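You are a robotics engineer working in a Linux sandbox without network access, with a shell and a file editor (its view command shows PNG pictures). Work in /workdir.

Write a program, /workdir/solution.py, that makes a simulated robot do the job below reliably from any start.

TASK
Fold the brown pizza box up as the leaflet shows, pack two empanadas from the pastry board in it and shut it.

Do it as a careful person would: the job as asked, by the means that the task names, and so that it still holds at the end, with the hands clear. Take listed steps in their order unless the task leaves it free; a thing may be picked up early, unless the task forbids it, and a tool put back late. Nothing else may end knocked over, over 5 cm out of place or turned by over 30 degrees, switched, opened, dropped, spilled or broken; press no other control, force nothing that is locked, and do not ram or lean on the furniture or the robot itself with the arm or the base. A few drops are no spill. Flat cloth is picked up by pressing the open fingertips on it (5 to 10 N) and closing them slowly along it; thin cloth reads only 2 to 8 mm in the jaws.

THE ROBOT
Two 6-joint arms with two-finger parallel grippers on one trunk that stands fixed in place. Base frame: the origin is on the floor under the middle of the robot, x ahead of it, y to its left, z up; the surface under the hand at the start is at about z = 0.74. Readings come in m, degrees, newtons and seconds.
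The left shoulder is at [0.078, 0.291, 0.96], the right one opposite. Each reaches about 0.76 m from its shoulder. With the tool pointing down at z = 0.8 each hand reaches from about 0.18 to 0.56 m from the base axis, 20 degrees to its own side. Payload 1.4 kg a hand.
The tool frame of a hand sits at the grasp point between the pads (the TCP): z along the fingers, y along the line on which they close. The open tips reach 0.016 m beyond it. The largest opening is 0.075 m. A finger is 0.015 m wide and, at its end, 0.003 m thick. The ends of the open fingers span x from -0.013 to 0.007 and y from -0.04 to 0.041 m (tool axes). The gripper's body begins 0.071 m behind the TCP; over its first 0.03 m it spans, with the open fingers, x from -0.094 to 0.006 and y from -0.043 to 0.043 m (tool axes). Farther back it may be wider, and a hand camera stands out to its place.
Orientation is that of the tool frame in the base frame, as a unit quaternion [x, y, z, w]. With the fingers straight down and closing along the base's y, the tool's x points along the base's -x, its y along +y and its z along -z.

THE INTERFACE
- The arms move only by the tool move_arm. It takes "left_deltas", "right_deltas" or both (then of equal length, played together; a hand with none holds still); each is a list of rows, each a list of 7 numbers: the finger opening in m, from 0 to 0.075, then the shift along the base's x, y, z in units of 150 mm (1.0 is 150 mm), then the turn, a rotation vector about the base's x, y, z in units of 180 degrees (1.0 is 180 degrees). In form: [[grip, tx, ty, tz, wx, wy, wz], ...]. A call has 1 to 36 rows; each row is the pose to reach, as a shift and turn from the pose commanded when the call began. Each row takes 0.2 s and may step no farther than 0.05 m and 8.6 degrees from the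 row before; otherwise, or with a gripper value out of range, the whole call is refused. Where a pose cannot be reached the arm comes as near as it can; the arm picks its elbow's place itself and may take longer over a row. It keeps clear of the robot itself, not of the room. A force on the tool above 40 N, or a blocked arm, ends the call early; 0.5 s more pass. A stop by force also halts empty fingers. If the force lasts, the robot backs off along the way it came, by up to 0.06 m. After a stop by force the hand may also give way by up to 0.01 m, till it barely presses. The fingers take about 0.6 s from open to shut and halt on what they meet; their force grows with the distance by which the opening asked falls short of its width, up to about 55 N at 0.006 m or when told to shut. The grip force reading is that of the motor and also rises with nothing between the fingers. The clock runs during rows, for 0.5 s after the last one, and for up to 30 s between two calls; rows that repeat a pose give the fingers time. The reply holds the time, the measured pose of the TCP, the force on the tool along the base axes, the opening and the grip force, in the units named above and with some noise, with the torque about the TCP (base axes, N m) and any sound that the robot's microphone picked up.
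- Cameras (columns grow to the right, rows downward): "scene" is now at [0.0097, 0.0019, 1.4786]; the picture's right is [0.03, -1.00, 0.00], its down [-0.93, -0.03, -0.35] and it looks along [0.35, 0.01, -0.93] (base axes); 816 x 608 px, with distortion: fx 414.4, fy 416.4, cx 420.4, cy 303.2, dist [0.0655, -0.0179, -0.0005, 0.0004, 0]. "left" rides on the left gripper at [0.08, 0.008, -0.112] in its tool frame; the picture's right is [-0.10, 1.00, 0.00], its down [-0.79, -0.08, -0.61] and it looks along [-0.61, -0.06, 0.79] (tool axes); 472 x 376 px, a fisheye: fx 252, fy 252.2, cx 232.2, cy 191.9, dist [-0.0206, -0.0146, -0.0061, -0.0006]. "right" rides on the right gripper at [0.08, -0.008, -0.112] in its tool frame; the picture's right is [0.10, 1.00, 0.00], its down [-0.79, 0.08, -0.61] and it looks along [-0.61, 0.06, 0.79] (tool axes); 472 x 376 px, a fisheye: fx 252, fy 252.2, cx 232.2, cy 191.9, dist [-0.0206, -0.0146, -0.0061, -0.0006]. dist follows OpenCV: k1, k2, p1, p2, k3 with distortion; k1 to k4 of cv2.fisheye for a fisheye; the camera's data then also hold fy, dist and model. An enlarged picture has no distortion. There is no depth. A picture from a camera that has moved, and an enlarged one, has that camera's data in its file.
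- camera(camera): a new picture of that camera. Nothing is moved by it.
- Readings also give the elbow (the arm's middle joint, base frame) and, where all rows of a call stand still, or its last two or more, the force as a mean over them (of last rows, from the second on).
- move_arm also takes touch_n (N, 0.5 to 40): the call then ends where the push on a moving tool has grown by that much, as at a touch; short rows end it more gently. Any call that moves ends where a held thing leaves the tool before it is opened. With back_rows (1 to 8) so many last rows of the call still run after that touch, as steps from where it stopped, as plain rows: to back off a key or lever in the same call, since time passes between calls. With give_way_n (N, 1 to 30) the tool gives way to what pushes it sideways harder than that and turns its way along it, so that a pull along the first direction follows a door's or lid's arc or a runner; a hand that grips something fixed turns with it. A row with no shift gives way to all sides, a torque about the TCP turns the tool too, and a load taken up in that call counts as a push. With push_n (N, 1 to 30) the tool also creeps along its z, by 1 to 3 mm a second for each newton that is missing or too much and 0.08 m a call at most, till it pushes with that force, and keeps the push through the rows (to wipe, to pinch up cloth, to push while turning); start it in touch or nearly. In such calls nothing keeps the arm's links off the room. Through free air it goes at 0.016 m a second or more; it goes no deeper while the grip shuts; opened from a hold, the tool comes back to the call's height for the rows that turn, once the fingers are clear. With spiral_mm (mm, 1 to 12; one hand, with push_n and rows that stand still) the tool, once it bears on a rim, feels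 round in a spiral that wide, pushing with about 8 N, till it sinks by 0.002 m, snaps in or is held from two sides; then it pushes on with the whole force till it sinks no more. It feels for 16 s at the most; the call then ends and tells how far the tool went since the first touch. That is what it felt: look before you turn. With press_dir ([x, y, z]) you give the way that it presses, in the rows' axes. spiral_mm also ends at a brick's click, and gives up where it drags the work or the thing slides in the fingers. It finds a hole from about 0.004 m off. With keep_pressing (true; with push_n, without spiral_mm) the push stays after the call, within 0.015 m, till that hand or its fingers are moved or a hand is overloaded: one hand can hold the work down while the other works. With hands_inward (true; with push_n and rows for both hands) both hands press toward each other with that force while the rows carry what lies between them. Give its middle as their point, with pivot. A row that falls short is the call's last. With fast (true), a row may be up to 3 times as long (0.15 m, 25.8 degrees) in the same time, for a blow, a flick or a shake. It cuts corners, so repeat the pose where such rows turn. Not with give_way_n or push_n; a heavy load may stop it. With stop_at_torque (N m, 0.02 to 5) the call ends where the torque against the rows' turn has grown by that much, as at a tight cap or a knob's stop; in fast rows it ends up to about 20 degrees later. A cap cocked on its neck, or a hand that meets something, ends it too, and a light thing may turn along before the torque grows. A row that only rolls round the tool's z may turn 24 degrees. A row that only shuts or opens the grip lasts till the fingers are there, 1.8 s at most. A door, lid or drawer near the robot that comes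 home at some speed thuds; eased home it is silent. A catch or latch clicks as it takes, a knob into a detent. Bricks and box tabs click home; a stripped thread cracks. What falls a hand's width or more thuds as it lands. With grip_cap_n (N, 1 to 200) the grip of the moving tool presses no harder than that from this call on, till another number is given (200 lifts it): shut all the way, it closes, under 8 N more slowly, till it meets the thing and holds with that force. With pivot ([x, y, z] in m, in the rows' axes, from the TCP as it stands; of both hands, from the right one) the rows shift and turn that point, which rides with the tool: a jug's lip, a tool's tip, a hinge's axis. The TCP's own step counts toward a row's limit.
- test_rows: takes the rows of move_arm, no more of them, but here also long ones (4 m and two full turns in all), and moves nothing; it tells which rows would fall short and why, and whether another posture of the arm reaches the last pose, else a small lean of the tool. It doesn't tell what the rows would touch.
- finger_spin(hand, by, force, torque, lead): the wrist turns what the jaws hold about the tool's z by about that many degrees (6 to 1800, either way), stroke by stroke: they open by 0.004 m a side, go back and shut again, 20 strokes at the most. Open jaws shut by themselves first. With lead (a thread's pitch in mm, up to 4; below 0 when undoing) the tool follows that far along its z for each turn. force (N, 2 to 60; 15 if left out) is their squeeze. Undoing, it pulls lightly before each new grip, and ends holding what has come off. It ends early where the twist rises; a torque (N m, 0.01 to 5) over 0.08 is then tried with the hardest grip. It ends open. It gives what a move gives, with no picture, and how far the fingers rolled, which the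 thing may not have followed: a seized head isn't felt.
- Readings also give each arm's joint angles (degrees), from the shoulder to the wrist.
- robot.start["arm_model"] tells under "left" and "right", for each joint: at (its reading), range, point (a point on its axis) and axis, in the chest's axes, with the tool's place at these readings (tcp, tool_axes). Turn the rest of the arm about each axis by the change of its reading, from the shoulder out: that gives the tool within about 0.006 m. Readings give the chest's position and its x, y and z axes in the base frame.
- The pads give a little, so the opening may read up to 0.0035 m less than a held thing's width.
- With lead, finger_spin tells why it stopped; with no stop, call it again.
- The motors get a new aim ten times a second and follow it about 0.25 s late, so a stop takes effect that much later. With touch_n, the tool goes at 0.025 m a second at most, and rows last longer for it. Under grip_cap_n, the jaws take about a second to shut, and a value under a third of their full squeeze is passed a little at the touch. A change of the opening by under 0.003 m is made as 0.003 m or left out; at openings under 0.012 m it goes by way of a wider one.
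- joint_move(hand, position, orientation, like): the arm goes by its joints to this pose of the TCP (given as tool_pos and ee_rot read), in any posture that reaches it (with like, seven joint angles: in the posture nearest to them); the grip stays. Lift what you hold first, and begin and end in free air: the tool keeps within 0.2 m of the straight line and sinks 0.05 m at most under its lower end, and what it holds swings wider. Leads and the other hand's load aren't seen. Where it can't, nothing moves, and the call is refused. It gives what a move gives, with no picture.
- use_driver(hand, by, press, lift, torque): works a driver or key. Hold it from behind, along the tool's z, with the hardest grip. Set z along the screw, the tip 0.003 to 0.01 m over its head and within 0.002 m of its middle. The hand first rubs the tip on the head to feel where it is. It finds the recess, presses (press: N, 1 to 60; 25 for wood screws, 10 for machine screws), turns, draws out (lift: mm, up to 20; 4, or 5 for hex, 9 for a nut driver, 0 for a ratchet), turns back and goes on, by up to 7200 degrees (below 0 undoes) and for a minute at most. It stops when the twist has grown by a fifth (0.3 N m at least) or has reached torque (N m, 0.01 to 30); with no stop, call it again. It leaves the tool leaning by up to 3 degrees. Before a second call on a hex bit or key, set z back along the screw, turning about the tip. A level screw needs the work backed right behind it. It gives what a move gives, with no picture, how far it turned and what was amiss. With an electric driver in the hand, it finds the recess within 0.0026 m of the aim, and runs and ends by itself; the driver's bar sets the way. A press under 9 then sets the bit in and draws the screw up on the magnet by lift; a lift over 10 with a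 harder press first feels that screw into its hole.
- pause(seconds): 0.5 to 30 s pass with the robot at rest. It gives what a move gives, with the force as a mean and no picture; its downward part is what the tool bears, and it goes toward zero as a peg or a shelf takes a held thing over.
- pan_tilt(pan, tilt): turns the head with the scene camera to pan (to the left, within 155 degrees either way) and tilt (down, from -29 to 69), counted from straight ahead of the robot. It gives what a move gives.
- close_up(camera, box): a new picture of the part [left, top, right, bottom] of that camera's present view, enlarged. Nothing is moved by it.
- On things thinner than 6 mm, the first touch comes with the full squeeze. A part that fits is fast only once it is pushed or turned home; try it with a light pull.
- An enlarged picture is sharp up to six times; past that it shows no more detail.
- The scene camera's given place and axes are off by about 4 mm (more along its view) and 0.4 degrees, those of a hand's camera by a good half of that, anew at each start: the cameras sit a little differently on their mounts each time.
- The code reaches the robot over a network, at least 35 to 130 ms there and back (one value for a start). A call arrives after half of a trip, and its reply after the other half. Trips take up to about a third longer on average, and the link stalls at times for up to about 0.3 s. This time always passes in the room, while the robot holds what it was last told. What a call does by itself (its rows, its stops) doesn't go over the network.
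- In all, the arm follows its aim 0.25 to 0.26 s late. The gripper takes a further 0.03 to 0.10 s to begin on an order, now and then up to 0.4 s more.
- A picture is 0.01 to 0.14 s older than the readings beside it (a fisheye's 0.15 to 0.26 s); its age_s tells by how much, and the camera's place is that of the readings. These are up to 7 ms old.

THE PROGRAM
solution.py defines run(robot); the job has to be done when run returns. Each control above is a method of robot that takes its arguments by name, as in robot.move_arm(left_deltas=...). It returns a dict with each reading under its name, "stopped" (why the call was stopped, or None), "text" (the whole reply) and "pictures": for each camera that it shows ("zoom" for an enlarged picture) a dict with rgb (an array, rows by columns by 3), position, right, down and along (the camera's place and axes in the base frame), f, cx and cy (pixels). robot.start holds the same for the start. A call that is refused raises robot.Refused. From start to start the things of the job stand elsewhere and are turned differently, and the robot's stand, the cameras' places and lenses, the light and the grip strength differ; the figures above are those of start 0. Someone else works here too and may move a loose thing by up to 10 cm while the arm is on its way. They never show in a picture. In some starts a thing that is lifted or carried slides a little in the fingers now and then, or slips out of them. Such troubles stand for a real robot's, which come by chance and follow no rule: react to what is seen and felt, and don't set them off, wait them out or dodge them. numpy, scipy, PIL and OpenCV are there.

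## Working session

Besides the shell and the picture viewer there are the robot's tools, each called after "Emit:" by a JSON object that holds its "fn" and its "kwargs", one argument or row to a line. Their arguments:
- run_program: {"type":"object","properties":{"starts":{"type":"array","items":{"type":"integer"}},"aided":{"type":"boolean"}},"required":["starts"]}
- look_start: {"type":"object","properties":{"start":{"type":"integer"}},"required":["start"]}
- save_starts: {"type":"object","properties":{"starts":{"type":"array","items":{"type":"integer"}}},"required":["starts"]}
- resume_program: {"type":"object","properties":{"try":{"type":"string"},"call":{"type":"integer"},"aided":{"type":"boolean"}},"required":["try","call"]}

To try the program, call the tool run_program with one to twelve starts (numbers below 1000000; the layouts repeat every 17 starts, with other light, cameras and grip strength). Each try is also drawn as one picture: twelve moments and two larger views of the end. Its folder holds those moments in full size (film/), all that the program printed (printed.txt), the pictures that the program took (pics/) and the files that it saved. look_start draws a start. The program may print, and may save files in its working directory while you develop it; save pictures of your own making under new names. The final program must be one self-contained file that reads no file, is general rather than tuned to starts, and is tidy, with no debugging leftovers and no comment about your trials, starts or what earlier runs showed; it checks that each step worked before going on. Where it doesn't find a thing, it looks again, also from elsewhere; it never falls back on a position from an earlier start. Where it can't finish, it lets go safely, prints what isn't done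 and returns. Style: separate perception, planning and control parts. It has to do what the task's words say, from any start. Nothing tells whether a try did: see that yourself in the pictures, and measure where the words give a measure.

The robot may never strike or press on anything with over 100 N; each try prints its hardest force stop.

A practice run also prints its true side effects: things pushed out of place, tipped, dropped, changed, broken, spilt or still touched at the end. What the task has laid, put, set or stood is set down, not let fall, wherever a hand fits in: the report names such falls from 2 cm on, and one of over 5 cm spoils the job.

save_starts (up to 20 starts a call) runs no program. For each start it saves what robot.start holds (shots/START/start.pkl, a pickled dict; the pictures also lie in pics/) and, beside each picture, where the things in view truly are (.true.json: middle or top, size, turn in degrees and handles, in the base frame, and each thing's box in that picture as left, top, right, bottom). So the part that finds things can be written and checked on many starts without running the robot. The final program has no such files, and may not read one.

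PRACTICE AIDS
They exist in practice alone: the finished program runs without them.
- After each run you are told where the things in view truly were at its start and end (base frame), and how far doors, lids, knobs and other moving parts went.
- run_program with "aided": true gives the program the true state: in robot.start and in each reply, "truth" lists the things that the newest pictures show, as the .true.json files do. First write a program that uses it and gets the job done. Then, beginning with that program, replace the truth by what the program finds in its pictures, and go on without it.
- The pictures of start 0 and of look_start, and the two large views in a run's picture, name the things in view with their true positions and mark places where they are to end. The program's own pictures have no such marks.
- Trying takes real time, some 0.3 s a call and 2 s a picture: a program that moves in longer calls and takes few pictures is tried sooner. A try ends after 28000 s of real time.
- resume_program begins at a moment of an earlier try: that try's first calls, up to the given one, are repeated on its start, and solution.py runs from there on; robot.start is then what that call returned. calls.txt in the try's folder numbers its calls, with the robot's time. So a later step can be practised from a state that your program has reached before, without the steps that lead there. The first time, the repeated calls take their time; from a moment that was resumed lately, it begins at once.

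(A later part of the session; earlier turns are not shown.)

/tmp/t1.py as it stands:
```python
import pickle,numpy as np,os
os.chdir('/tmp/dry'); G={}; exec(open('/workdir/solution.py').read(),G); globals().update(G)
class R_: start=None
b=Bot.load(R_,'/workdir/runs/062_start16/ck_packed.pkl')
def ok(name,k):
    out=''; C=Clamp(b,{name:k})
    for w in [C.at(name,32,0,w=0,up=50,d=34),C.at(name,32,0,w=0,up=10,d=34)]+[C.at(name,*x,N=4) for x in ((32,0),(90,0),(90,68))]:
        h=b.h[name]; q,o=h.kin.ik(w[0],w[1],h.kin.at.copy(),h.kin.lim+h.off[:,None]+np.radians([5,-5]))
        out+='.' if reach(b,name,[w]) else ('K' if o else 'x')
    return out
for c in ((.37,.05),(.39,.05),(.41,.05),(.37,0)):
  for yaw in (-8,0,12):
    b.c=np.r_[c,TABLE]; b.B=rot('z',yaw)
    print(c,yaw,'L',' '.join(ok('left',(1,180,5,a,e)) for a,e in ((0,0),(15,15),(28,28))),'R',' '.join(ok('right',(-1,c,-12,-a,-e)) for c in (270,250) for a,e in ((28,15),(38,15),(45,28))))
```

```bash
cd /workdir; sed -n 330,616p src/e_strokes.py; cat src/f_planning.py
```

```text
class EarFold(Stroke):
    """The shut fingers swing an ear in, low at its foot, and on till it nearly lies along its side."""

    def __init__(self, *stance, side, end):
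        super().__init__(*stance)
        self.side, self.ear = side + " side", f"{side} {end} ear"
        self.signs = np.array([SIDES[side], 1 if end == "back" else -1])
        self.first = min(self.box.angles[self.ear] - 18, 50)

    def behind(self, angle, z=11, scoop=14, rows=2):
        c, s = cos_sin(angle)
        along, onward = self.signs * (-s, c), self.signs * (-c, -s)
        place = self.signs * (HALF_U, SIDE_V) + 45 * along - 4 * onward
        return self.at((*place, z), force=(*onward * (angle > max(0, self.first)), 0), rows=rows,
                       tilt=-scoop * onward, folds={self.ear: max(angle, self.first + 18) + 4, self.side: 88})

    def keys(self):
        return [self.behind(self.first, 85, 0, 0), *map(self.behind, (self.first, 20, 90, 168)),
                self.behind(65, 85, 0, 0)]

    def run(self, bot):
        self.go(bot, self.behind(self.first, rows=0))
        bot.settle(self.hand, 1)
        self.go(bot, *map(self.behind, np.linspace(self.first, 90, 7)[1:]))
        self.go(bot, *map(self.behind, np.linspace(90, 168, 5)[1:]))
        self.go(bot, *map(self.behind, (145, 120, 95, 75)), self.behind(65, 85, 0, 0))


class Straighten(FlapStroke):
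    """Pushes a side that has sagged back upright."""

    def __init__(self, *stance, **details):
        super().__init__(*stance, **details)
        self.touches = ()

    def keys(self):
        upright = {self.panel: 92}
        return [self.across(34, 80), self.across(30, 32), self.across(4, 32, (-3, 0), folds=upright)]

    def run(self, bot):
        self.go(bot, self.across(30, 32), self.across(4.5, 32, rows=3), self.across(1.5, 32, (-3, 0), rows=3))
        self.go(bot, self.across(5.5, 32, rows=3), self.across(18, 34, rows=3), self.across(18, 85))


class FrontWall(Stroke):
    """Rolls the front wall up and the inner wall over it, and presses its tabs into their slots."""

    touches = ("front wall", "wall top", "inner wall")
    INNER = np.array([0, 1])
    MIDDLE = -73        # of the finished wall

    def on(self, v, z, opening=0, force=(0, 0), rows=0, finger=INNER, grip=None):
        return self.at((0, v, z), opening, finger, (0, *force), rows, grip=grip)

    def under_edge(self, angle, inward, onward, under):
        c, s = cos_sin(angle)
        return self.on(-HALF_V - 91 * c, 91 * s - under, 0, (inward * c + onward * s, onward * c - inward * s), 2)

    def over(self, angle, opening, force, radius=31):
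        """The inner finger on the inner wall, which points `angle` from straight up."""
        (c, s), (half_c, half_s) = cos_sin(angle), cos_sin(angle / 2)
        return self.on(-HALF_V + WALL_TOP * half_s + radius * s - 3 * c, 44.7 + WALL_TOP * half_c + radius * c + 2 * s,
                       opening, (force * c, -force * s), 3)

    def edge(self):
        return self.box.local(self.box.corners()["inner wall"][2:].mean(0))[1:]

    @property
    def rolled(self):
        return sum(self.box.angles[name] for name in self.touches)

    def keys(self):
        v, z = self.edge()
        return [self.on(v - 14, max(85, z + 25)), self.on(v - 14, max(z - 12, 0)), self.over(0, 0, 4),
                self.on(-52, 46, 12, (0, -26)), self.over(105, 50, 5), self.on(self.MIDDLE, 14, 34, finger=None)]

    def run(self, bot):
        clicks = bot.clicks
        if self.rolled < 245:
            if self.rolled < 130:
                self.raise_wall(bot)
            self.crease_top(bot)
            self.tuck(bot)
        for _ in range(2):
            self.latch(bot, clicks)
            if bot.clicks > clicks:
                break
        if bot.clicks > clicks:
            self.go(bot, self.on(self.MIDDLE, 62, 30, rows=5, finger=None), self.on(-72, 60, rows=5))
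            bot.settle(self.hand, 1)
            self.go(bot, *(self.on(-72, 47, 0, (0, -force), 4) for force in (4, 10, 15)))
            self.go(bot, self.on(-72, 48, rows=3), self.on(-72, 85))
        else:
            self.go(bot, self.on(-80, 20, WIDEST, rows=5, finger=None), self.on(-80, 90, WIDEST, finger=None))

    def raise_wall(self, bot):
        v, z = self.edge()
        reached, z = np.degrees(atan2(z, -HALF_V - v)), max(z - 12, 0)
        self.go(bot, self.on(v - 14, z + 9))
        bot.settle(self.hand, 1)
        self.go(bot, self.on(v - 14, z, 0, (0, -1), 3), self.on(v - 3, z, 0, (2, -1), 3),
                self.on(v - 3, z, 0, (5 if reached < 15 else 2, 0), 3))
        if reached < 15 and self.where(bot)[1] > v + 15:
            raise Setback("the fingers slid over the edge")
        for part in (((10, 5, 1.2, 6), (18, 5, 1.2, 6), (27, 4, 1.2, 6)), ((38, 3, 1.6, 7), (50, 2, 1.6, 9)),
                     ((62, 1, 2, 12), (74, 1, 2, 12), (86, 1, 2, 12))):
            if part[-1][0] > reached + 3:
                self.go(bot, *(self.under_edge(*row) for row in part if row[0] > reached + 3))
        self.go(bot, self.over(20, 0, 3.5))

    def crease_top(self, bot):
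        """Lays the inner wall level, then irons it next to the wall's top, which would not bend by itself."""
        for angle, opening, force in ((45, 25, 4), (70, 22, 4.5), (88, 22, 4.5)):
            self.go(bot, self.over(angle, opening, force))
        v = np.clip(self.where(bot, self.INNER)[1], -54, -44)
        for force in (8, 14, 20, 26):
            self.go(bot, self.on(v, 46, v + 64, (0, -force), 3))
            if self.where(bot, self.INNER)[2] < 38:
                break
        self.go(bot, self.on(v, 50, v + 64, (0, -3), 3))
        self.go(bot, self.on(v, 50, 50, (0, -3), 4))

    def tuck(self, bot):
        for row in ((105, 50, 5, 31), (122, 46, 5, 31), (140, 36, 5, 33), (160, 26, 4, 35)):
            self.go(bot, self.over(*row))
        for cap in (20, 30, 45):
            self.go(bot, self.on(self.MIDDLE, 14, 14, (0, 1), 3, None, SHUT),
                    self.on(self.MIDDLE, 14, 10, (0, 1), 5, None, SHUT), cap=cap)
            if bot.arms[self.hand].opening < 10.5:
                break
        self.go(bot, self.on(self.MIDDLE, 14, 20, rows=4, finger=None), self.on(self.MIDDLE, 14, 34, rows=4, finger=None))

    def latch(self, bot, clicks):
        """Pinches the doubled wall and drags it down."""
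        self.go(bot, self.on(self.MIDDLE, 27, 24, finger=None), speed=40)
        self.go(bot, self.on(self.MIDDLE, 27, 10, rows=8, finger=None, grip=SHUT), cap=12)
        for force in (12, 20, 26, 32):
            self.go(bot, self.on(self.MIDDLE, 14, 10, (0, -force), 4, None, SHUT))
            if bot.clicks >= clicks + 2:
                break
        self.go(bot, self.on(self.MIDDLE, 14, 30, rows=5, finger=None), cap=NO_CAP)


class RaiseLid(Stroke):
    """Takes the lid by a wing and swings it up and back again, which creases the back wall."""

    def __init__(self, *stance, side):
        super().__init__(*stance)
        self.sign, self.touches = SIDES[side], (side + " wing",)

    def on_wing(self, angle, opening, rows=0, pull=0, out=0, up=22):
        c, s = cos_sin(angle)
        force = np.array([0, pull * c - 0.7 * s, pull * s + 0.7 * c]) * (pull > 0)
        return self.at((self.sign * (79.3 + out), HALF_V + 146 * c - up * s, 146 * s + up * c - 6.5), opening,
                       force=force, rows=rows, folds={"back wall": min(angle, 90)} if angle else None)

    def keys(self):
        return [self.on_wing(0, 44, out=14, up=88), self.on_wing(0, 44, out=14, up=19),
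                *(self.on_wing(angle, 10) for angle in (50, 96))]

    def run(self, bot):
        self.go(bot, self.on_wing(0, 44, out=14, up=19))
        self.go(bot, self.on_wing(0, 14, 5, out=2, up=20))
        held = self.go(bot, self.on_wing(0, SHUT, 6), cap=7)
        for angles in ((6, 14, 24, 34), (46, 58, 70), (80, 90, 96)):
            held = held and self.go(bot, *(self.on_wing(angle, SHUT, 2, 1) for angle in angles))
        if held:
            self.go(bot, *(self.on_wing(angle, SHUT, 2, pull) for angle, pull in ((88, 1), (76, 0.5), (64, 0), (54, 0))))
        aim = bot.arms[self.hand].aim
        self.go(bot, Aim(aim.tcp + 14 * self.sign * self.box.axes[:, 0], aim.axes, 44, rows=6), cap=NO_CAP)
        self.rise(bot, 80)


class Pick(Stroke):
    """Takes an empanada gently by its long sides; the camera's bearing and the lean count in the room."""

    on_board = True

    def around(self, up, opening, rows=0):
        axes = leaning(self.lean) @ turn(Z, self.camera - 180) @ DOWN
        return Aim(np.r_[self.empanada.middle, self.empanada.foot + 4.5 + up] - axes @ TIP, axes, opening, rows=rows)

    def keys(self):
        return [self.around(65, WIDEST), self.around(0, WIDEST)]

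    def run(self, bot):
        self.go(bot, self.around(36, WIDEST))
        bot.settle(self.hand)
        self.go(bot, self.around(0, WIDEST), speed=80)
        bot.settle(self.hand, 2)
        self.go(bot, self.around(0, SHUT, 12), cap=3)
        up = self.box.origin[2] + Place.CARRY - self.empanada.foot - 4.5
        if not (30 < bot.arms[self.hand].opening < 60 and self.go(bot, self.around(up, SHUT), speed=80)):
            raise Setback("the empanada is not in the fingers")


class Place(Stroke):
    """Sets the held empanada down along the box, at `spot`."""

    CARRY = 68

    def keys(self):
        return [self.at((*self.spot, self.CARRY), grip=SHUT), self.at((*self.spot, 7), 56)]

    def run(self, bot):
        if not self.go(bot, self.at((*self.spot, 11), grip=SHUT), speed=80):
            raise Setback("the empanada slipped")
        bot.settle(self.hand)
        opening = bot.arms[self.hand].opening + 9
        self.go(bot, self.at((*self.spot, 6.5), grip=SHUT, rows=2), self.at((*self.spot, 6.5), opening, rows=4))
        self.go(bot, self.at((*self.spot, 75), opening), speed=80, cap=NO_CAP)


def on_lid(back_wall, lid, along, inside):
    """The (v, z) of a point `along` from the lid's crease and `inside` of its plane."""
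    (c, s), (lid_c, lid_s) = cos_sin(back_wall), cos_sin(back_wall + lid)
    return np.array([HALF_V + WALL * c + along * lid_c - inside * lid_s,
                     CARD / 2 + WALL * s + along * lid_s + inside * lid_c])


def swung(angle):
    return {"back wall": min(angle, 90), "lid": max(angle - 90, 0)}


class Hook(Stroke):
    """One finger leads the lid by its edge; the other one stands beside the far wing."""

    touches = ("lid", "flap", "far wing")

    def at_edge(self, angle, opening, u=50, force=(0, 0, 0), rows=0, back=0, up=0):
        v, z = on_lid(*swung(angle).values(), LID_LENGTH, -3) - 26 * np.array(cos_sin(max(angle, 90 - self.lean[1])))
        return self.at((u, v + back, z + up), opening, (-1, 0), force, rows, folds=swung(angle))

    @property
    def first(self):
        return self.box.angles["back wall"] + self.box.angles["lid"]

    def keys(self):
        return [self.at_edge(self.first, 68, back=25, up=70), self.at_edge(self.first, 68, back=22),
                self.at_edge(90, 68), self.at_edge(120, 68), self.at_edge(120, 68),
                self.at_edge(120, 46, 40, (-7.5, 0, -2.4)), self.at_edge(159, 46, 40, (-2, 0, -2))]


class Guide(Stroke):
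    """The shut fingers first keep the box from sliding, then lead the near wing in."""

    touches = ("near wing",)

    def in_front(self, u, v, z, lean=45):
        return Stroke(self.hand, self.box, 180, (-10, -lean), 0).at((u, v, z))

    def on_wing(self, lid, wing, radius, force=0, rows=0, up=0):
        c, s = cos_sin(wing)
        v, z = on_lid(90, lid, 100, radius * s)
        return self.at((-80.5 - radius * c, v, z + up), force=(force, 0, 0), rows=rows, folds=swung(90 + lid))

    def hover(self):
        return self.in_front(50, -105, 85)

    def keys(self):
        return [*[self.in_front(50, -82, 36)] * 4, self.on_wing(31, 0, 40, up=10), self.on_wing(31, 96, 22, 7.5),
                self.on_wing(69, 96, 17, 2, up=8)]


class LidPress(Stroke):
    """The shut fingers press the lid down close to its crease, where it still gives way to a nudge."""

    def on(self, angle, force=0, pull=0, rows=3):
        c, s = cos_sin(angle)
        return self.at((0, 75 - 45 * c + 3 * s, 44.6 + 45 * s + 2 * c), rows=rows,
                       force=(0, pull - force * s, -force * c - 0.4 * s))

    def keys(self):
        return [self.at((0, 40, 115)), self.on(15, 10), self.on(15, 10)]


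class Nudge(Stroke):
    """The shut fingers push the lid's flap off the top of the front wall."""

    touches = ("flap",)

    def on(self, v, z, force=0, rows=0):
        return self.at((0, v, z), force=(0, force, 0), rows=rows)

    def keys(self):
        return [self.on(-125, 85), self.on(-125, 85), self.on(-68, 58, 4)]


# ---------------------------------------------------------------------------------------
# Planning: how to hold the hands, how to get them there, and where the box has to lie
# ---------------------------------------------------------------------------------------

def stances(cameras, leans_u, leans_v):
    """All (camera, lean, cost); the first value of each list is the best one."""
    return [(camera, (u, v), abs(camera - cameras[0]) / 60 + np.hypot(u - leans_u[0], v - leans_v[0]) / 20)
            for camera in cameras for u in leans_u for v in leans_v if np.hypot(u, v) <= 46]


def level_stances(cameras, leans):
    """Stances that keep both fingertips at one height: they lean toward the camera's side, or away."""
    return [(camera, lean * np.array(cos_sin(camera)), 0.3 * i + abs(lean - leans[0]) / 15)
            for i, camera in enumerate(cameras) for lean in leans]


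def holders(hand, box, spots, force):
    sign = 1 if hand == "left" else -1
    cameras = (135, 90, 180, 240) if hand == "left" else (230, 120, 180, 270, 320)
    return [Hold(hand, box, camera, lean, cost + 0.3 * i, spot=spot, force=force) for i, spot in enumerate(spots)
            for camera, lean, cost in stances(cameras, (0, -20, 15), (10 * sign, 25 * sign))]


class Planner:
    """`spare` is 1 when planning ahead, for a box that may yet end up a little off, and else 0."""

    IDEAL = np.array([400, 90, 5])
    PLACES = np.array(list(itertools.product(range(250, 500, 15), range(-30, 241, 30), range(-25, 36, 10))))
    PARK = {"left": (260, 450, 980), "right": (260, -450, 980)}

    def __init__(self, arms):
        self.arms, self.surroundings = arms, None

    def shapes(self, stroke, spare):
        """The arm at each of the stroke's keys, as it will be and as it is commanded; None if one won't do."""
        arm, keys = self.arms[stroke.hand], stroke.keys()
        aims, postures = [stroke.hover(), *keys] if type(stroke).hover is not Stroke.hover else keys, []
        for aim in aims:
            q = arm.chain.joints(aim.tcp, aim.axes)
            postures.append((q, arm.pushing(q, aim.wrench)))
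            if not (arm.allows(q, 4 + 2 * spare) and arm.allows(postures[-1][1], 2 + 2 * spare)):
                return None
        shapes = []
        for aim, (q, pushing) in zip(aims, postures):
            shape = Shape(arm.chain.linkage(q), aim.opening)
            both = [shape, Shape(arm.chain.linkage(pushing), aim.opening)] if aim.wrench.any() else [shape] * 2
            if (min(s.shelf_gap for s in both) < 8 * spare
                    or not self.surroundings.clear_of(shape.hand, 8 + 6 * spare, stroke.on_board)
                    or not self.surroundings.on_table(shape.hand, 5 * spare)
                    or (aim.box or stroke.box).distance(shape.above_tips, stroke.touches) < 0.8):
                return None
            shapes.append(both)
        return shapes[-len(keys):]

    def choose(self, teams, spare=0):
        """The cheapest strokes, one for each role of a team, that reach and keep clear of everything."""
        shapes = lru_cache(None)(lambda stroke: self.shapes(stroke, spare))
        best, widest, checks = None, 10 + 20 * spare, 0
        teams = [team for team in teams if all(any(map(shapes, role)) for role in team)]
        for strokes in sorted((combination for team in teams for combination in itertools.product(*team)),
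                              key=lambda combination: sum(stroke.cost for stroke in combination)):
            if not all(map(shapes, strokes)):
                continue
            if len(strokes) == 1:
                return strokes
            first, second = map(shapes, strokes)
            gap, checks = np.inf, checks + 1
            for a, b in reversed(list(itertools.zip_longest(first, second, fillvalue=second[-1]))):
                gap = min(gap, *(p.gap(q) for p, q in zip(a, b)))
                if gap < min(widest, 18):
                    break
            if gap >= 18:
                return strokes
            if gap > widest:
                best, widest = strokes, gap
            if checks > (60 if spare else 400):
                break
        return best

    def route(self, hand, aim, box):
        """Goals that take a hand, which is already clear of the box, to an aim."""
        arm, still = self.arms[hand], self.arms[other(hand)].shape
        start, end = arm.goal[0], arm.chain.joints(aim.tcp, aim.axes)
        if not arm.allows(end, 1.5):
            raise Setback(f"the {hand} hand cannot reach")

        def moved(q, up=0, swing=0):
            linkage = arm.chain.linkage(q + swing * np.radians(25 if hand == "left" else -25) * np.eye(6)[0])
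            return np.clip(arm.chain.joints(linkage.tcp + up * Z, linkage.axes), *(arm.chain.limits + [0.1, -0.1]).T
                           + arm.offsets)

        def room(q):
            shape = Shape(arm.chain.linkage(q), max(aim.opening, arm.opening))
            return np.array([shape.gap(still) - 20, box.distance(shape.hand) - 15, shape.shelf_gap,
                             shape.hand[:, 2].min() - box.origin[2] - 55,
                             0 if self.surroundings is None or self.surroundings.clear_of(shape.hand, 8) else -20])

        middle, needed, best = (start + end) / 2, np.minimum(np.minimum(room(start), room(end)), 0), (-np.inf, None)
        for vias in ([], [moved(middle, 70)], [moved(end, 60)], [moved(start, 80), moved(end, 80)], [moved(end, 0, 1)],
                     [moved(start, 0, 1), moved(end, 0, 1)], [moved(start, 80, 1), moved(end, 80, 1)],
                     [moved(start, 150), moved(end, 150)], [moved(start, 150, 1), moved(end, 150)]):
            path = []
            for a, b in zip([start, *vias], [*vias, end]):
                length = norm(arm.chain.linkage(b).tcp - arm.chain.linkage(a).tcp)
                rows = 1 + int(max(length / 36, np.abs(b - a).max() / 0.11))
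                path += [a + t * (b - a) for t in (easing(rows) if b is end else np.arange(1, rows + 1) / rows)]
            best = max(best, (min((room(q) - needed).min() for q in path), path), key=lambda pair: pair[0])
            if best[0] > -3:
                break
        note("route", hand, round(best[0]), len(best[1])) if best[0] <= -3 else None
        if best[0] < -10:
            raise Setback(f"no free way for the {hand} hand")
        return [(q, aim.opening, NO_WRENCH) for q in best[1]]

    def lies_free(self, box, margin):
        """Whether the box's floor is on the known table, and all of the box clear of other things."""
        corners = box.corners()
        rim = np.vstack([np.linspace(c, np.roll(c, 1, 0), 8).reshape(-1, 3) for c in corners.values()])
        return self.surroundings.on_table(corners["floor"], margin) and self.surroundings.clear_of(rim, margin)

    def way(self, box, goal, packed):
        """A stroke that moves the box to the goal."""
        (x, y, yaw), (goal_x, goal_y, goal_yaw) = box.place, goal.place
        for via in ([], [box.placed(goal_x, goal_y, yaw)], [box.placed(x, y, goal_yaw)], [box.placed(x, goal_y, yaw)]):
            way = [box, *via, goal]
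            if not all(self.lies_free(box.placed(*a.place + t * (b.place - a.place)), 2)
                       for a, b in zip(way, way[1:]) for t in (0.35, 0.7, 1)):
                continue
            if packed:
                strokes = [Tow("right", box, *stance, way=way[1:]) for stance in level_stances((180,), (10, 0, 22, 32))]
            else:
                strokes = [Drag(hand, box, camera, lean, cost + i / 2, spot=spot, way=way[1:])
                           for hand, cameras in (("left", (135, 90, 180, 225)), ("right", (225, 180, 270)))
                           for i, spot in enumerate([(0, 0), (0, 25 if hand == "left" else -25)])
                           if self.arms[hand].offsets.any()
                           for camera, lean, cost in level_stances(cameras, (0, 12, 24, 34, -12))]
            chosen = self.choose([(strokes,)])
            if chosen:
                return chosen[0]
        return None

    def relocation(self, box, needs, packed):
        """A stroke that brings the box to where the longest run of the coming needs can be met.

        A need is a function that gives the teams for a box, and the creases' angles at that time.
        """
        weights = np.array([1, 0.7, 2.5])
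        costs = (np.linalg.norm((self.PLACES - self.IDEAL) * weights, axis=1)
                 + 0.4 * np.linalg.norm((self.PLACES - box.place) * weights, axis=1))
        best, most = None, 0
        for spare in (1, 0):
            for place in self.PLACES[np.argsort(costs)]:
                goal = box.placed(*place)

                def met(index):
                    teams, angles = needs[index]
                    state = goal.folded(angles)
                    return self.lies_free(state, 8 + 6 * spare) and self.choose(teams(state), spare)

                if self.lies_free(goal, 8) and all(map(met, range(most, -1, -1))):
                    stroke = self.way(box, goal, packed)
                    if stroke:
                        best, most = stroke, next((i for i in range(most + 1, len(needs)) if not met(i)), len(needs))
                        if most == len(needs):
                            break
            if best:
                note("relocation", best, best.way[-1].place, "spare", spare, "serves", most, "of", len(needs))
                return best
        return None
```

```bash
cd /workdir; cat src/g_job.py; ls dev runs | head -150
```

```text
# ---------------------------------------------------------------------------------------
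# The job
# ---------------------------------------------------------------------------------------

class Step:
    """A part of the job: when it is done, which strokes may do it, and what they should leave.

    `teams` gives alternatives; each is a list of strokes for the working hand, and maybe one for the other.
    """

    tries, needed = 4, True
    result = {}         # the creases as the step should leave them
    watch = {}          # the creases to measure after each attempt, with their least and most angle
    stages = ({},)      # the states in which it calls for different strokes
    upset = False       # the last attempt was broken off

    def perform(self, job, stroke, holder=None):
        if holder:
            job.bring(holder)
            holder.run(job.bot)
        job.bring(stroke, self.watch if isinstance(stroke, Pinch) else None)
        stroke.run(job.bot)
        if isinstance(stroke, Pinch):
            job.box = job.glance(stroke.hand, self.watch)
        else:
            job.park(stroke.hand)
            job.look(self.watch, self.result)


def pinches(kind, box, panel, asides=(0,)):
    along_u = PANELS[panel].outward[0] == 0
    cameras = {"left": (180,) if along_u else (90, 270), "right": (180,) if along_u else (270, 90)}
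    usual = "right" if panel == "inner wall" else "left"
    return [([kind(hand, box, camera, lean, cost + i / 4 + (hand != usual) / 2, panel=panel, aside=aside)
              for hand in HANDS for i, aside in enumerate(asides)
              for camera, lean, cost in level_stances(cameras[hand], (0, 10, -8, 20))],)]


class LiftInnerWall(Step):
    what, tries = "lift the inner wall's edge off the table", 5
    result, watch = {"inner wall": 10}, {"inner wall": (0, 40)}

    def done(self, job):
        return job.box.angles["inner wall"] >= 6

    def teams(self, box):
        return pinches(FirstLift, box, "inner wall", (0, -15))


class RaiseSide(Step):
    tries = 8

    def __init__(self, side):
        self.what, self.sign, self.panel = f"raise the {side} side", SIDES[side], side + " side"
        ears = [f"{side} {end} ear" for end in ("front", "back")]
        self.result = {self.panel: 86, **dict.fromkeys(ears, -20)}
        self.watch = {self.panel: (0, 95), **dict.fromkeys(ears, (-50, 0))}
        self.stages = ({self.panel: 0}, {self.panel: 12})

    def done(self, job):
        return job.box.angles[self.panel] >= 79

    def teams(self, box):
        if box.angles[self.panel] < (20 if self.upset else 5):
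            return pinches(FirstLift, box, self.panel, (0, 20, -20))
        teams = []
        for hand, way, cameras in (("left", 1, (90, 270, 135, 225, 180)), ("right", -1, (270, 90, 225, 135, 180))):
            sweeps = [Sweep(hand, box, camera, lean, cost + i / 2 + (way < 0) / 2, panel=self.panel, aside=way * aside)
                      for i, aside in enumerate((10, 40))
                      for camera, lean, cost in stances(cameras if self.sign > 0 else cameras[:2],
                                                        (0, 12 * self.sign), (0, 15 * way, 30 * way))]
            spots = [(u, -way * v) for v in (15, 40) for u in (0, -20 * self.sign)]
            teams.append((sweeps, holders(other(hand), box, spots, 24)))
        return teams


class FoldEar(Step):
    def __init__(self, side, end):
        self.what, self.side, self.end = f"fold the {side} {end} ear in", side, end
        self.ear = f"{side} {end} ear"
        self.result, self.watch = {self.ear: 87}, {self.ear: (-50, 100), side + " side": (55, 95)}

    def done(self, job):
        return job.box.angles[self.ear] >= 72

    def teams(self, box):
        hand, way = ("left", 1) if self.end == "back" else ("right", -1)
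        cameras = (270, 250, 230) if self.end == "back" else (90, 110, 125, 135)
        folds = [EarFold(hand, box, *stance, side=self.side, end=self.end)
                 for stance in stances(cameras, (0, -10, 6, 14, 22), (0, 12 * way, -8 * way))]
        return [(folds, holders(other(hand), box, [(0, -95 * way)], 20))]


class StraightenSide(Step):
    tries, needed = 2, False

    def __init__(self, side):
        self.what, self.sign, self.panel = f"straighten the {side} side", SIDES[side], side + " side"
        self.result, self.watch, self.stages = {self.panel: 86}, {self.panel: (55, 95)}, ({self.panel: 72},)

    def done(self, job):
        return job.box.angles[self.panel] >= 82

    def teams(self, box):
        return [([Straighten(hand, box, *stance, panel=self.panel, aside=35 * way)
                  for stance in stances(cameras, (14 * self.sign, 5 * self.sign), (0, 15 * way, 30 * way))],
                 holders(other(hand), box, [(0, -95 * way)], 20))
                for hand, way, cameras in (("right", -1, (270, 125, 235, 180)), ("left", 1, (90, 235, 125, 180)))]


class CloseFront(Step):
    what, tries = "fold the front wall over and click its tabs in", 5
    result = {"front wall": 89.5, "wall top": 87, "inner wall": 92.5, "near side": 89.5, "far side": 89.5,
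              **{f"{side} {end} ear": 88 for side in SIDES for end in ("front", "back")}}
    watch = {"front wall": (0, 95), "wall top": (0, 100), "inner wall": (0, 115)}

    def done(self, job):
        return job.bot.clicks > 0 and sum(job.box.angles[name] for name in self.watch) > 245

    def teams(self, box):
        if self.upset and sum(box.angles[name] for name in self.watch) < 15:
            return pinches(FirstLift, box, "inner wall", (-15, -20, 0))
        rolls = [FrontWall("right", box, *stance) for stance in level_stances((180,), (12, 0, 25))]
        return [(rolls, holders("left", box, [(0, 50), (0, 35), (0, 95)], 24))]


class BendFlap(Step):
    """The wings are left springy: rubbing on the sides, they are what keeps the lid shut."""

    tries = 9

    def __init__(self, panel, enough):
        self.what, self.panel, self.enough = f"bend the lid's {panel} up", panel, enough
        self.result, self.watch = {panel: enough + 6}, {panel: (0, 100)}
        self.stages = ({panel: 0}, {panel: 25})

    def done(self, job):
        return job.box.angles[self.panel] >= self.enough

    def teams(self, box):
        kind = FirstLift if box.angles[self.panel] < 13 else Curl
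        return pinches(kind, box, self.panel, (0, -15) if self.panel == "flap" else (10, 20))


class CreaseBackWall(Step):
    what = "crease the back wall"
    result, watch = {"back wall": 31}, {"back wall": (0, 70), "lid": (0, 50), "near wing": (20, 95)}

    def done(self, job):
        return job.box.angles["back wall"] >= 20

    def teams(self, box):
        lifts = [RaiseLid("left", box, camera, lean, cost + (side == "far"), side=side) for side, sign in SIDES.items()
                 for camera, lean, cost in stances((90, 270), (8 * sign, 0), (0, 10))]
        holds = [Hold("right", box, *stance, spot=(0, -15), force=15)
                 for stance in stances((180,), (0, -15), (-35, -25, -42))]
        return [(lifts, holds)]


class Pack(Step):
    what, tries = "pack two empanadas", 6
    SPOTS = ((32, 3), (-32, 3))

    def done(self, job):
        return len(job.packed()) >= 2

    def teams(self, box, spots=SPOTS[:1], lean=24):
        return [([Place("right", box, camera, lean * np.array(cos_sin(camera)), i, spot=spot)
                  for spot in spots for i, camera in enumerate((270, 90))],)]

    def perform(self, job, _):
        if not job.carried:
            self.pick(job)
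        taken = [job.box.local([*e.middle, 0])[0] for e in job.packed()]
        spots = [max(self.SPOTS, key=lambda spot: min([abs(spot[0] - u) for u in taken], default=spot[0]))]
        place = job.planner.choose(self.teams(job.box, spots, norm(job.carried.lean)))
        if not place:
            raise Setback("no way to set the empanada down")
        job.carry(place[0])
        place[0].run(job.bot)
        job.carried = None
        job.park("right")
        job.look(whole=True)

    @staticmethod
    def pick(job):
        picks = [Pick("right", job.box, camera, lean, cost + norm(e.middle - job.box.origin[:2]) / 200, empanada=e)
                 for e in job.empanadas if not any(e is packed for packed in job.packed())
                 for camera, lean, cost in level_stances((e.yaw + 180, e.yaw), (24, 14, 32, 4))]
        chosen = job.planner.choose([(picks,)])
        if not chosen:
            raise Setback("no empanada is seen within reach")
        pick = chosen[0]
        job.travel("right", pick.hover())
        pick.empanada = job.eyes.empanada_under("right", pick.empanada)
        pick.camera += wrap(2 * (pick.empanada.yaw - pick.camera)) / 2
        pick.run(job.bot)
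        job.carried = pick


class ShutLid(Step):
    what, tries = "shut the lid", 6
    result, stages = {"back wall": 90, "lid": 92}, ({}, {"back wall": 90, "lid": 72, "near wing": 87, "far wing": 87})
    watch = {"back wall": (15, 93), "lid": (0, 93), "near wing": (10, 90), "far wing": (10, 90)}
    SQUEEZE = 7.5

    def done(self, job):
        return job.box.angles["back wall"] > 85 and job.box.angles["lid"] > 86

    def teams(self, box):
        if box.angles["back wall"] + box.angles["lid"] > 148:
            return [([LidPress("left", box, *stance) for stance in stances((180, 150), (0, -12), (10, 22))],
                     [Nudge("right", box, *stance) for stance in stances((180,), (-7, -20), (-44, -35))])]
        return [([Hook("left", box, *stance) for stance in stances((238,), (4,), (10, 18, 26))],
                 [Guide("right", box, *stance) for stance in stances((270,), (-12, -5), (-10, -20, -30))])]

    def perform(self, job, left, right):
        if isinstance(left, Hook):
            self.tuck_wings(job, left, right)
            guess = self.stages[1]
        else:
            self.press_home(job, left, right)
            guess = {**self.stages[1], **self.result}
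        job.park("left")
        job.look(self.watch, guess)

    def tuck_wings(self, job, hook, guide):
        bot, squeeze = job.bot, self.SQUEEZE

        def both(left, right):
            bot.move({"left": left, "right": right})
            note_move(bot, hook), note_move(bot, guide)

        job.bring(guide)
        guide.go(bot, guide.in_front(50, -98, 38), guide.in_front(50, -82, 36))
        job.bring(hook)
        hook.go(bot, hook.at_edge(hook.first, 68, back=22))
        hook.go(bot, *(hook.at_edge(angle, 68, force=(0, -0.8, 0), rows=2)
                       for angle in (hook.first, *(a for a in (45, 58, 70, 80, 90) if a > hook.first))))
        hook.go(bot, *(hook.at_edge(angle, 68, force=(0, -back, -down), rows=3)
                       for angle, back, down in ((100, 1.4, 0.5), (110, 1.2, 1.4), (120, 0.6, 2.4))
                       if angle > min(hook.first, 119)))
        guide.go(bot, guide.in_front(50, -100, 45), guide.in_front(-60, -140, 90, 35))
        guide.go(bot, guide.at((-122, -70, 125)), guide.on_wing(31, 0, 40, up=10))
        both([hook.at_edge(120, 50, force=(0, -0.6, -2.4), rows=4)], [guide.on_wing(31, 42, 25, rows=4)])
        rows = ((50, 60, 1.5), (46, 72, 3.5), (42, 84, 5.5), (40, 96, squeeze))
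        both([hook.at_edge(120, 46, u, (-force, -0.3, -2.4), 3) for u, _, force in rows],
             [guide.on_wing(31, wing, 22, force, 3) for _, wing, force in rows])
        for angles, force in (((38, 45), squeeze), ((52, 60), 5), ((69,), 2)):
            both([hook.at_edge(90 + angle, 46, 40, (-force, -0.8, -2), 3) for angle in angles],
                 [guide.on_wing(angle, 96, 22 if angle < 55 else 17, force, 3) for angle in angles])
        both([hook.at_edge(159, 46, 40, (-1, -1, -2), 2), hook.at_edge(159, 62, 40, (0, -1, -2), 4)],
             [guide.on_wing(69, 90, 17, 1, 2), guide.on_wing(69, 30, 19, rows=4, up=20)])
        guide.go(bot, guide.at((-122, -110, 120)))
        job.park("right", only=True)
        hook.go(bot, hook.at_edge(159, 62, 40, rows=3, up=2), hook.at_edge(155, 62, 40, rows=3, up=10),
                hook.at_edge(150, 62, 40, rows=4, up=60))

    @staticmethod
    def press_home(job, press, nudge):
        bot = job.bot
        job.bring(press)
        press.go(bot, press.on(60, rows=0), press.on(30), press.on(19, 3), press.on(15, 6), press.on(15, 10))
        press.go(bot, press.on(15, 3.5, -1))
        job.bring(nudge)
        nudge.go(bot, nudge.on(-85, 56))
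        bot.settle("right", 1)
        for v, force in ((-70, 1.5), (-66, 3), (-64, 4)):
            nudge.go(bot, nudge.on(v, 56, force, 4))
            press.go(bot, press.on(15, 3.5, -0.6 * force))
        press.go(bot, press.on(10, 7, -2), press.on(8, 10, -2))
        nudge.go(bot, nudge.on(-100, 60), nudge.on(-150, 90))
        press.go(bot, press.on(3, 10, -1, 4), press.on(0, 14, -1, 4), press.on(0, 20, -1, 4))
        press.go(bot, press.on(0), press.on(10), press.at((0, 30, 120)))


class Job:
    TABLE = 740.0
    GAZES = ((15, 62), (40, 55), (-20, 55), (10, 45))       # pan and tilt

    def __init__(self, robot):
        self.bot = Bot(robot)
        self.eyes, self.planner = Eyes(self.bot), Planner(self.bot.arms)
        self.box, self.empanadas, self.carried = Box((400, 100, self.TABLE), 0), [], None
        self.table_edges = None
        self.sightings = {hand: ([], []) for hand in HANDS}
        self.steps = [LiftInnerWall(), RaiseSide("far"), RaiseSide("near"),
                      *(FoldEar(side, end) for end in ("back", "front") for side in ("far", "near")),
                      StraightenSide("far"), StraightenSide("near"), CloseFront(),
                      BendFlap("far wing", 46), BendFlap("near wing", 40), BendFlap("flap", 84),
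                      CreaseBackWall(), Pack(), ShutLid()]

    def run(self):
        self.persist("find the box", self.survey)
        nearer = min(HANDS, key=lambda hand: norm(self.bot.arms[hand].chain.base - self.box.origin))
        self.persist("calibrate an arm", lambda: self.calibrate(nearer))
        first_place = self.box.origin
        self.persist("move the box within reach", self.relocate)
        for hand in (other(nearer), nearer) if norm(self.box.origin - first_place) > 60 else (other(nearer),):
            self.persist("calibrate an arm", lambda: self.calibrate(hand))
        while self.steps:
            self.achieve(self.steps[0])
            self.steps.pop(0)

    def persist(self, what, action, tries=4):
        for _ in range(tries):
            try:
                return action()
            except Setback as setback:
                note("SETBACK", what, setback)
                self.recover()
        raise GiveUp(f"could not {what}")

    def achieve(self, step):
        for _ in range(step.tries):
            if step.done(self):
                return
            note_step(self, step)
            try:
                step.perform(self, *self.strokes_for(step))
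                step.upset = False
            except Setback as setback:
                note("SETBACK", step.what, setback)
                step.upset = True
                self.recover(step.watch, step.result)
        if step.needed and not step.done(self):
            raise GiveUp(f"could not {step.what}")

    def strokes_for(self, step):
        for _ in range(3):
            strokes = self.planner.choose(step.teams(self.box))
            if strokes:
                note("strokes", strokes)
                return strokes
            self.park()
            self.look(whole=True)
            self.relocate()
        raise Setback("the hands cannot reach")

    # Seeing

    def survey(self):
        self.park()
        for pan, tilt in self.GAZES:
            self.bot.call("pan_tilt", pan=pan, tilt=tilt)
            box = self.eyes.find_blank(self.TABLE)
            if box:
                self.box, rim = box, np.vstack(list(box.corners().values()))
                self.table_edges = (rim[:, 0].min() - 16, rim[:, 1].max() + 16)
                return self.look(whole=True)
        raise Setback("the blank is not seen")

    def look(self, watch=None, guess=None, whole=False):
        self.box = self.eyes.box_from_above(self.box, watch or {}, guess or {})
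        if whole:
            self.empanadas, self.planner.surroundings = self.eyes.table(self.box, *self.table_edges)
        note_look(self, "look", self.box, watch)

    def glance(self, hand, watch):
        box = self.eyes.box_from_hand(hand, self.box, watch or {})
        note_look(self, "glance " + hand, box, watch)
        return box

    def packed(self):
        return [e for e in self.empanadas if np.all(np.abs(self.box.local([*e.middle, 0])[:2]) < (56, 30))]

    def calibrate(self, hand):
        """Finds where the hand really is from its camera's views of the flat blank, and from a touch."""
        arm, (sightings, touches) = self.bot.arms[hand], self.sightings[hand]
        way, fresh = 1 if hand == "left" else -1, []
        for bearing, v in ((90, 60), (170, 20), (240, 110), (130, -20)):
            cameras = [180 + way * (bearing + more - 180) for more in (0, 20, -20)]
            views = [Peer(hand, self.box, camera, lean, cost + i / 2, place=(u, way * v, 72))
                     for i, u in enumerate((0, -50, 50))
                     for camera, lean, cost in stances(cameras, (0, -15, -30, 15), (0, 15 * way, 30 * way))]
            chosen = self.planner.choose([(views,)], spare=1)
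            if chosen:
                self.travel(hand, chosen[0].hover())
                self.bot.settle(hand, 1)
                fresh += self.eyes.sight_hand(hand, self.box)
        self.park(hand)
        before = self.box
        self.look()
        if len(fresh) < 3 or norm(self.box.place - before.place) > 3:
            raise Setback("too few views of the blank at rest")
        if arm.calibrate(sightings + fresh, touches) > 4:
            raise Setback("the views of the blank disagree")
        sightings += fresh
        chosen = self.planner.choose([(holders(hand, self.box, [(0, 20 * way), (-50, 60 * way)], 6),)])
        if chosen:
            self.bring(chosen[0])
            chosen[0].run(self.bot)
            touches.append((arm.joints - arm.offsets, self.TABLE + CARD - 0.5))
            arm.calibrate(sightings, touches)
            self.park(hand)

    # Moving

    def travel(self, hand, aim):
        self.bot.play({hand: self.planner.route(hand, aim, self.box)}, NO_CAP if aim.opening != SHUT else None)

    def bring(self, stroke, watch=None):
        """Takes the hand to the stroke's start, and sets the stroke by what the hand's camera sees there."""
        self.travel(stroke.hand, stroke.hover())
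        stroke.box = self.glance(stroke.hand, watch)

    def carry(self, place):
        arm, aim = self.bot.arms["right"], place.hover()
        kept = self.bot.move({"right": [aim]}, speed=120)
        if not kept or not 30 < arm.opening < 60:
            self.carried = None
            raise Setback("the empanada slipped")

    def lift(self, hand):
        """Takes the load off the hand and raises it straight up, clear of the walls."""
        arm = self.bot.arms[hand]
        aim = arm.aim
        up = self.TABLE + 80 - arm.shape.hand[:, 2].min()
        if up > 12 or aim.wrench.any():
            opening = SHUT if self.carried and hand == "right" else max(aim.opening, arm.opening + 8 * (aim.opening == SHUT))
            self.bot.move({hand: [Aim(aim.tcp, aim.axes, opening, rows=3),
                                  Aim(aim.tcp + max(up, 0) * Z, aim.axes, opening)]}, speed=120)

    def park(self, first="left", only=False):
        for hand in (first,) if only else (first, other(first)):
            arm, place = self.bot.arms[hand], np.array(self.planner.PARK[hand], float)
            self.lift(hand)
            if norm(arm.aim.tcp - place) > 40 and not (self.carried and hand == "right"):
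                self.travel(hand, Aim(place, DOWN))

    def relocate(self):
        needs, angles = [], {}
        for step in self.steps:
            needs += [(step.teams, {**angles, **stage}) for stage in (step.stages if needs else ({}, *step.stages[1:]))]
            angles = {**angles, **step.result}
        stroke = self.planner.relocation(self.box, needs, packed=bool(self.packed()))
        if not stroke:
            raise Setback("no place for the box")
        if norm((stroke.way[-1].place - self.box.place) * (1, 1, 2.5)) > 8:
            self.bring(stroke)
            stroke.run(self.bot)
            self.box = stroke.way[-1]
            self.park(stroke.hand)
            self.look()

    def recover(self, watch=None, guess=None):
        for first in HANDS * 2:
            try:
                self.park(first)
                return self.look(watch, guess, whole=True) if self.table_edges else None
            except Setback as setback:
                note("SETBACK in recovery", setback)
        raise GiveUp("could not get the hands clear and see the box again")


def run(robot):
    job = Job(robot)
    try:
        job.run()
    except GiveUp as reason:
        print(f"Gave up: {reason}. Not done: {'; '.join(step.what for step in job.steps)}.")
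dev:
an1.py
an2.py
an3.py
an4.py
an5.py
an6.py
an7.py
cal1.py
calib.pkl
clear.py
crop.py
dry.py
e1.py
e10.py
e11.py
e12.py
e13.py
e14.py
e15.py
e16.py
e17.py
e18.py
e19.py
e2.py
e20.py
e21.py
e22.py
e23.py
e24.py
e25.py
e26.py
e27.py
e28.py
e29.py
e3.py
e30.py
e31.py
e32.py
e33.py
e34.py
e35.py
e36.py
e37.py
e38.py
e39.py
e4.py
e40.py
e41.py
e42.py
e43.py
e44.py
e45.py
e46.py
e47.py
e48.py
e49.py
e5.py
e50.py
e6.py
e7.py
e8.py
e9.py
flat.py
geom.py
kin.py
lib0.py
lib1.py
mk.sh
p2.py
p3.py
p4.py
p5.py
plan.py
prim.py
prim_pinch.py
prim_two.py
reach1.py
rect.py
sheet.py
t1.py
t2.py
top.py

runs:
002_start2
003_start16
004_start16
005_start16
005_start3
006_start16
006_start3
007_start16
008_start16
009_start16
010_start16
011_start16
012_start16
013_start16
014_start16
015_start16
016_start16
017_start16
018_start16
019_start16
020_start16
021_start16
022_start16
023_start16
024_start16
025_start16
026_start16
027_start16
028_start16
029_start16
030_start16
031_start16
032_start16
033_start16
034_start16
035_start16
036_start16
037_start16
038_start16
039_start16
040_start16
041_start16
042_start16
043_start16
044_start16
045_start16
046_start16
047_start16
048_start16
049_start16
050_start16
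051_start16
052_start16
053_start16
054_start16
055_start16
056_start16
057_start16
058_start16
059_start16
060_start16
061_start16
062_start16
063_start16
064_start16
```

```bash
cd /workdir; cat dev/dry.py | head -90; cat dev/mk.sh; cat dev/t1.py; ls runs/070_start16 runs/070_start16/pics | head -30; head -c 1500 runs/070_start16/calls.txt; ls shots/0 shots/0/pics; df -h /workdir | tail -1
```

```text
import sys,pickle,json,os,numpy as np
st=int(sys.argv[1]); os.makedirs('/tmp/dry',exist_ok=True); src=open('/workdir/solution.py').read(); os.chdir('/tmp/dry'); open('log.txt','w')
G={}; exec(compile(src,'solution.py','exec'),G); Rot=G['Rot']
start=pickle.load(open(f'/workdir/shots/{st}/start.pkl','rb')); start['truth']=json.load(open(f'/workdir/shots/{st}/pics/000_scene.true.json'))['things']
class Fake:
    Refused=Exception
    def __init__(s): s.start=start; s.t=0; s.n=0
    def reply(s,b):
        r=dict(start); r['text']=''; r['truth']=start['truth']
        for n,h in b.h.items():
            q=h.qd-h.off+G['PLAY']*h.side; p,R=h.kin.fk(q); r[n+'_tool_pos']=p; r[n+'_ee_rot']=Rot.from_matrix(R).as_quat(); r[n+'_joint angles']=np.insert(np.degrees(q),2,0); r[n+'_opening']=h.g if h.g>=0 else 0.066
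        r['pictures']=dict(start['pictures'],zoom=start['pictures']['scene']); return r
    def __getattr__(s,name):
        def f(**k):
            b=sys._getframe(1).f_locals['s']; s.n+=1
            if name=='move_arm': s.t+=0.6+0.2*len(k.get('left_deltas') or k['right_deltas'])
            return s.reply(b)
        return f
G['DRY']=True; G['truth']=lambda b,k:(_ for _ in ()).throw(IndexError()); G['observe']=lambda *a,**k:None; G['calibrate']=lambda *a,**k:None; G['DRY']=True
f=Fake(); G['run'](f); print('dry ok',f.n,'calls',round(f.t),'s')
#!/bin/bash
cd /workdir; cat dev/lib1.py dev/clear.py dev/flat.py dev/cal1.py dev/prim.py "$@" > solution.py
import json,time,pickle
for f in ('a_base','b_perception'): exec(open(f'/workdir/src/{f}.py').read())
from PIL import Image
np.set_printoptions(precision=1,suppress=True,linewidth=170)
SHELF=np.array([(x,y,900.) for x in (-100,156) for y in (-430,430)])
for st in range(17):
    s=pickle.load(open(f'shots/{st}/start.pkl','rb')); T=json.load(open(f'shots/{st}/pics/000_scene.true.json'))['things']; t=[x for x in T if x['name']=='brown pizza box'][0]
    v=View(s['pictures']['scene']); v.hide([np.array([(x,y,900.) for x in (-100,156) for y in np.linspace(-430,430,9)])],1); t0=time.time()
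    b=search_box(v,Box((400,100,740),0),range(-180,180,5)); t1=time.time(); m=BoxMatch(v,b); b=fit_box([m],b); t2=time.time()
    es=find_empanadas(v,754,*WORKSPACE); tr=[x for x in T if x['name']=='empanada']
    err=[min([(round(norm(e.middle-np.array(x['centre'][:2])*1000)),round(wrap(2*(e.yaw-x['yaw']))/2)) for x in tr]) for e in es]
    print(st,b.place-np.r_[np.array(t['centre'][:2])*1000,t['yaw']],np.round(m.agreement(b),2).tolist(),f'{t1-t0:.1f} {t2-t1:.1f}',len(tr),err)
runs/070_start16:
calls.txt
ck_411.pkl
ck_412.pkl
ck_413.pkl
ck_415.pkl
ck_417.pkl
ck_418.pkl
ck_419.pkl
ck_420.pkl
ck_421.pkl
ck_422.pkl
ck_423.pkl
ck_424.pkl
ck_425.pkl
ck_426.pkl
ck_427.pkl
ck_428.pkl
ck_429.pkl
ck_432.pkl
film
film.png
fr.txt
k.txt
log.txt
pics
printed.txt
solution.py

runs/070_start16/pics:
1 3.4 s move_arm
2 8.6 s move_arm
3 8.7 s camera
4 13.6 s move_arm
5 14.7 s move_arm
6 14.8 s camera
7 18.9 s move_arm
8 19.1 s camera
9 25.0 s move_arm
10 25.1 s camera
11 29.3 s move_arm
12 33.1 s move_arm
13 34.2 s move_arm
14 34.4 s camera
15 38.4 s move_arm
16 39.4 s move_arm
17 39.5 s camera
18 44.3 s move_arm
19 44.4 s camera
20 48.1 s move_arm
21 49.2 s move_arm
22 49.4 s camera
23 53.5 s move_arm
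24 57.3 s move_arm
25 57.4 s camera
26 59.1 s move_arm
27 60.1 s move_arm
28 61.2 s move_arm
29 62.3 s move_arm
30 64.0 s move_arm
31 71.0 s move_arm
32 73.3 s move_arm
33 75.3 s move_arm
34 77.0 s move_arm
35 78.5 s move_arm
36 83.0 s move_arm
37 83.1 s camera
38 84.7 s move_arm
39 85.8 s move_arm
40 86.8 s move_arm
41 87.8 s move_arm
42 89.6 s move_arm
43 96.7 s move_arm
44 100.2 s move_arm
45 102.3 s move_arm
46 104.1 s move_arm
47 105.6 s move_arm
48 107.9 s move_arm
49 108.0 s camera
50 109.7 s move_arm
51 110.7 s move_arm
52 111.8 s move_arm
53 112.8 s move_arm
54 114.6 s move_arm
55 121.7 s move_arm
56 123.9 s move_arm
57 126.0 s move_arm
58 127.6 s move_arm
59 129.1 s move_arm
60 132.8 s move_arm
61 133.0 s camera
62 134.7 s move_arm
63 135.7 s move_arm
64 137.5 s move_arm
65 144.5 s move_arm
66 146.7 s move_arm
67 148.8 s move_arm
68 150.4 s move_arm
69 151.9 s move_arm
70 155.6 s move_arm
71 155.7 s camera
72 157.4 s move_arm
73 158.4 s move_arm
74 159.5 s move_arm
75 161.1 s move_arm
76 168.2 s move_arm
77 170.2 s move_arm
78 172.3 s move_arm
79 174.1 s move_arm
8shots/0:
pics
start.pkl

shots/0/pics:
000_left.json
000_left.png
000_left.true.json
000_right.json
000_right.png
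000_right.true.json
000_scene.json
000_scene.png
000_scene.true.json
/dev/vda        252G  2.1G   80G   3% /
```

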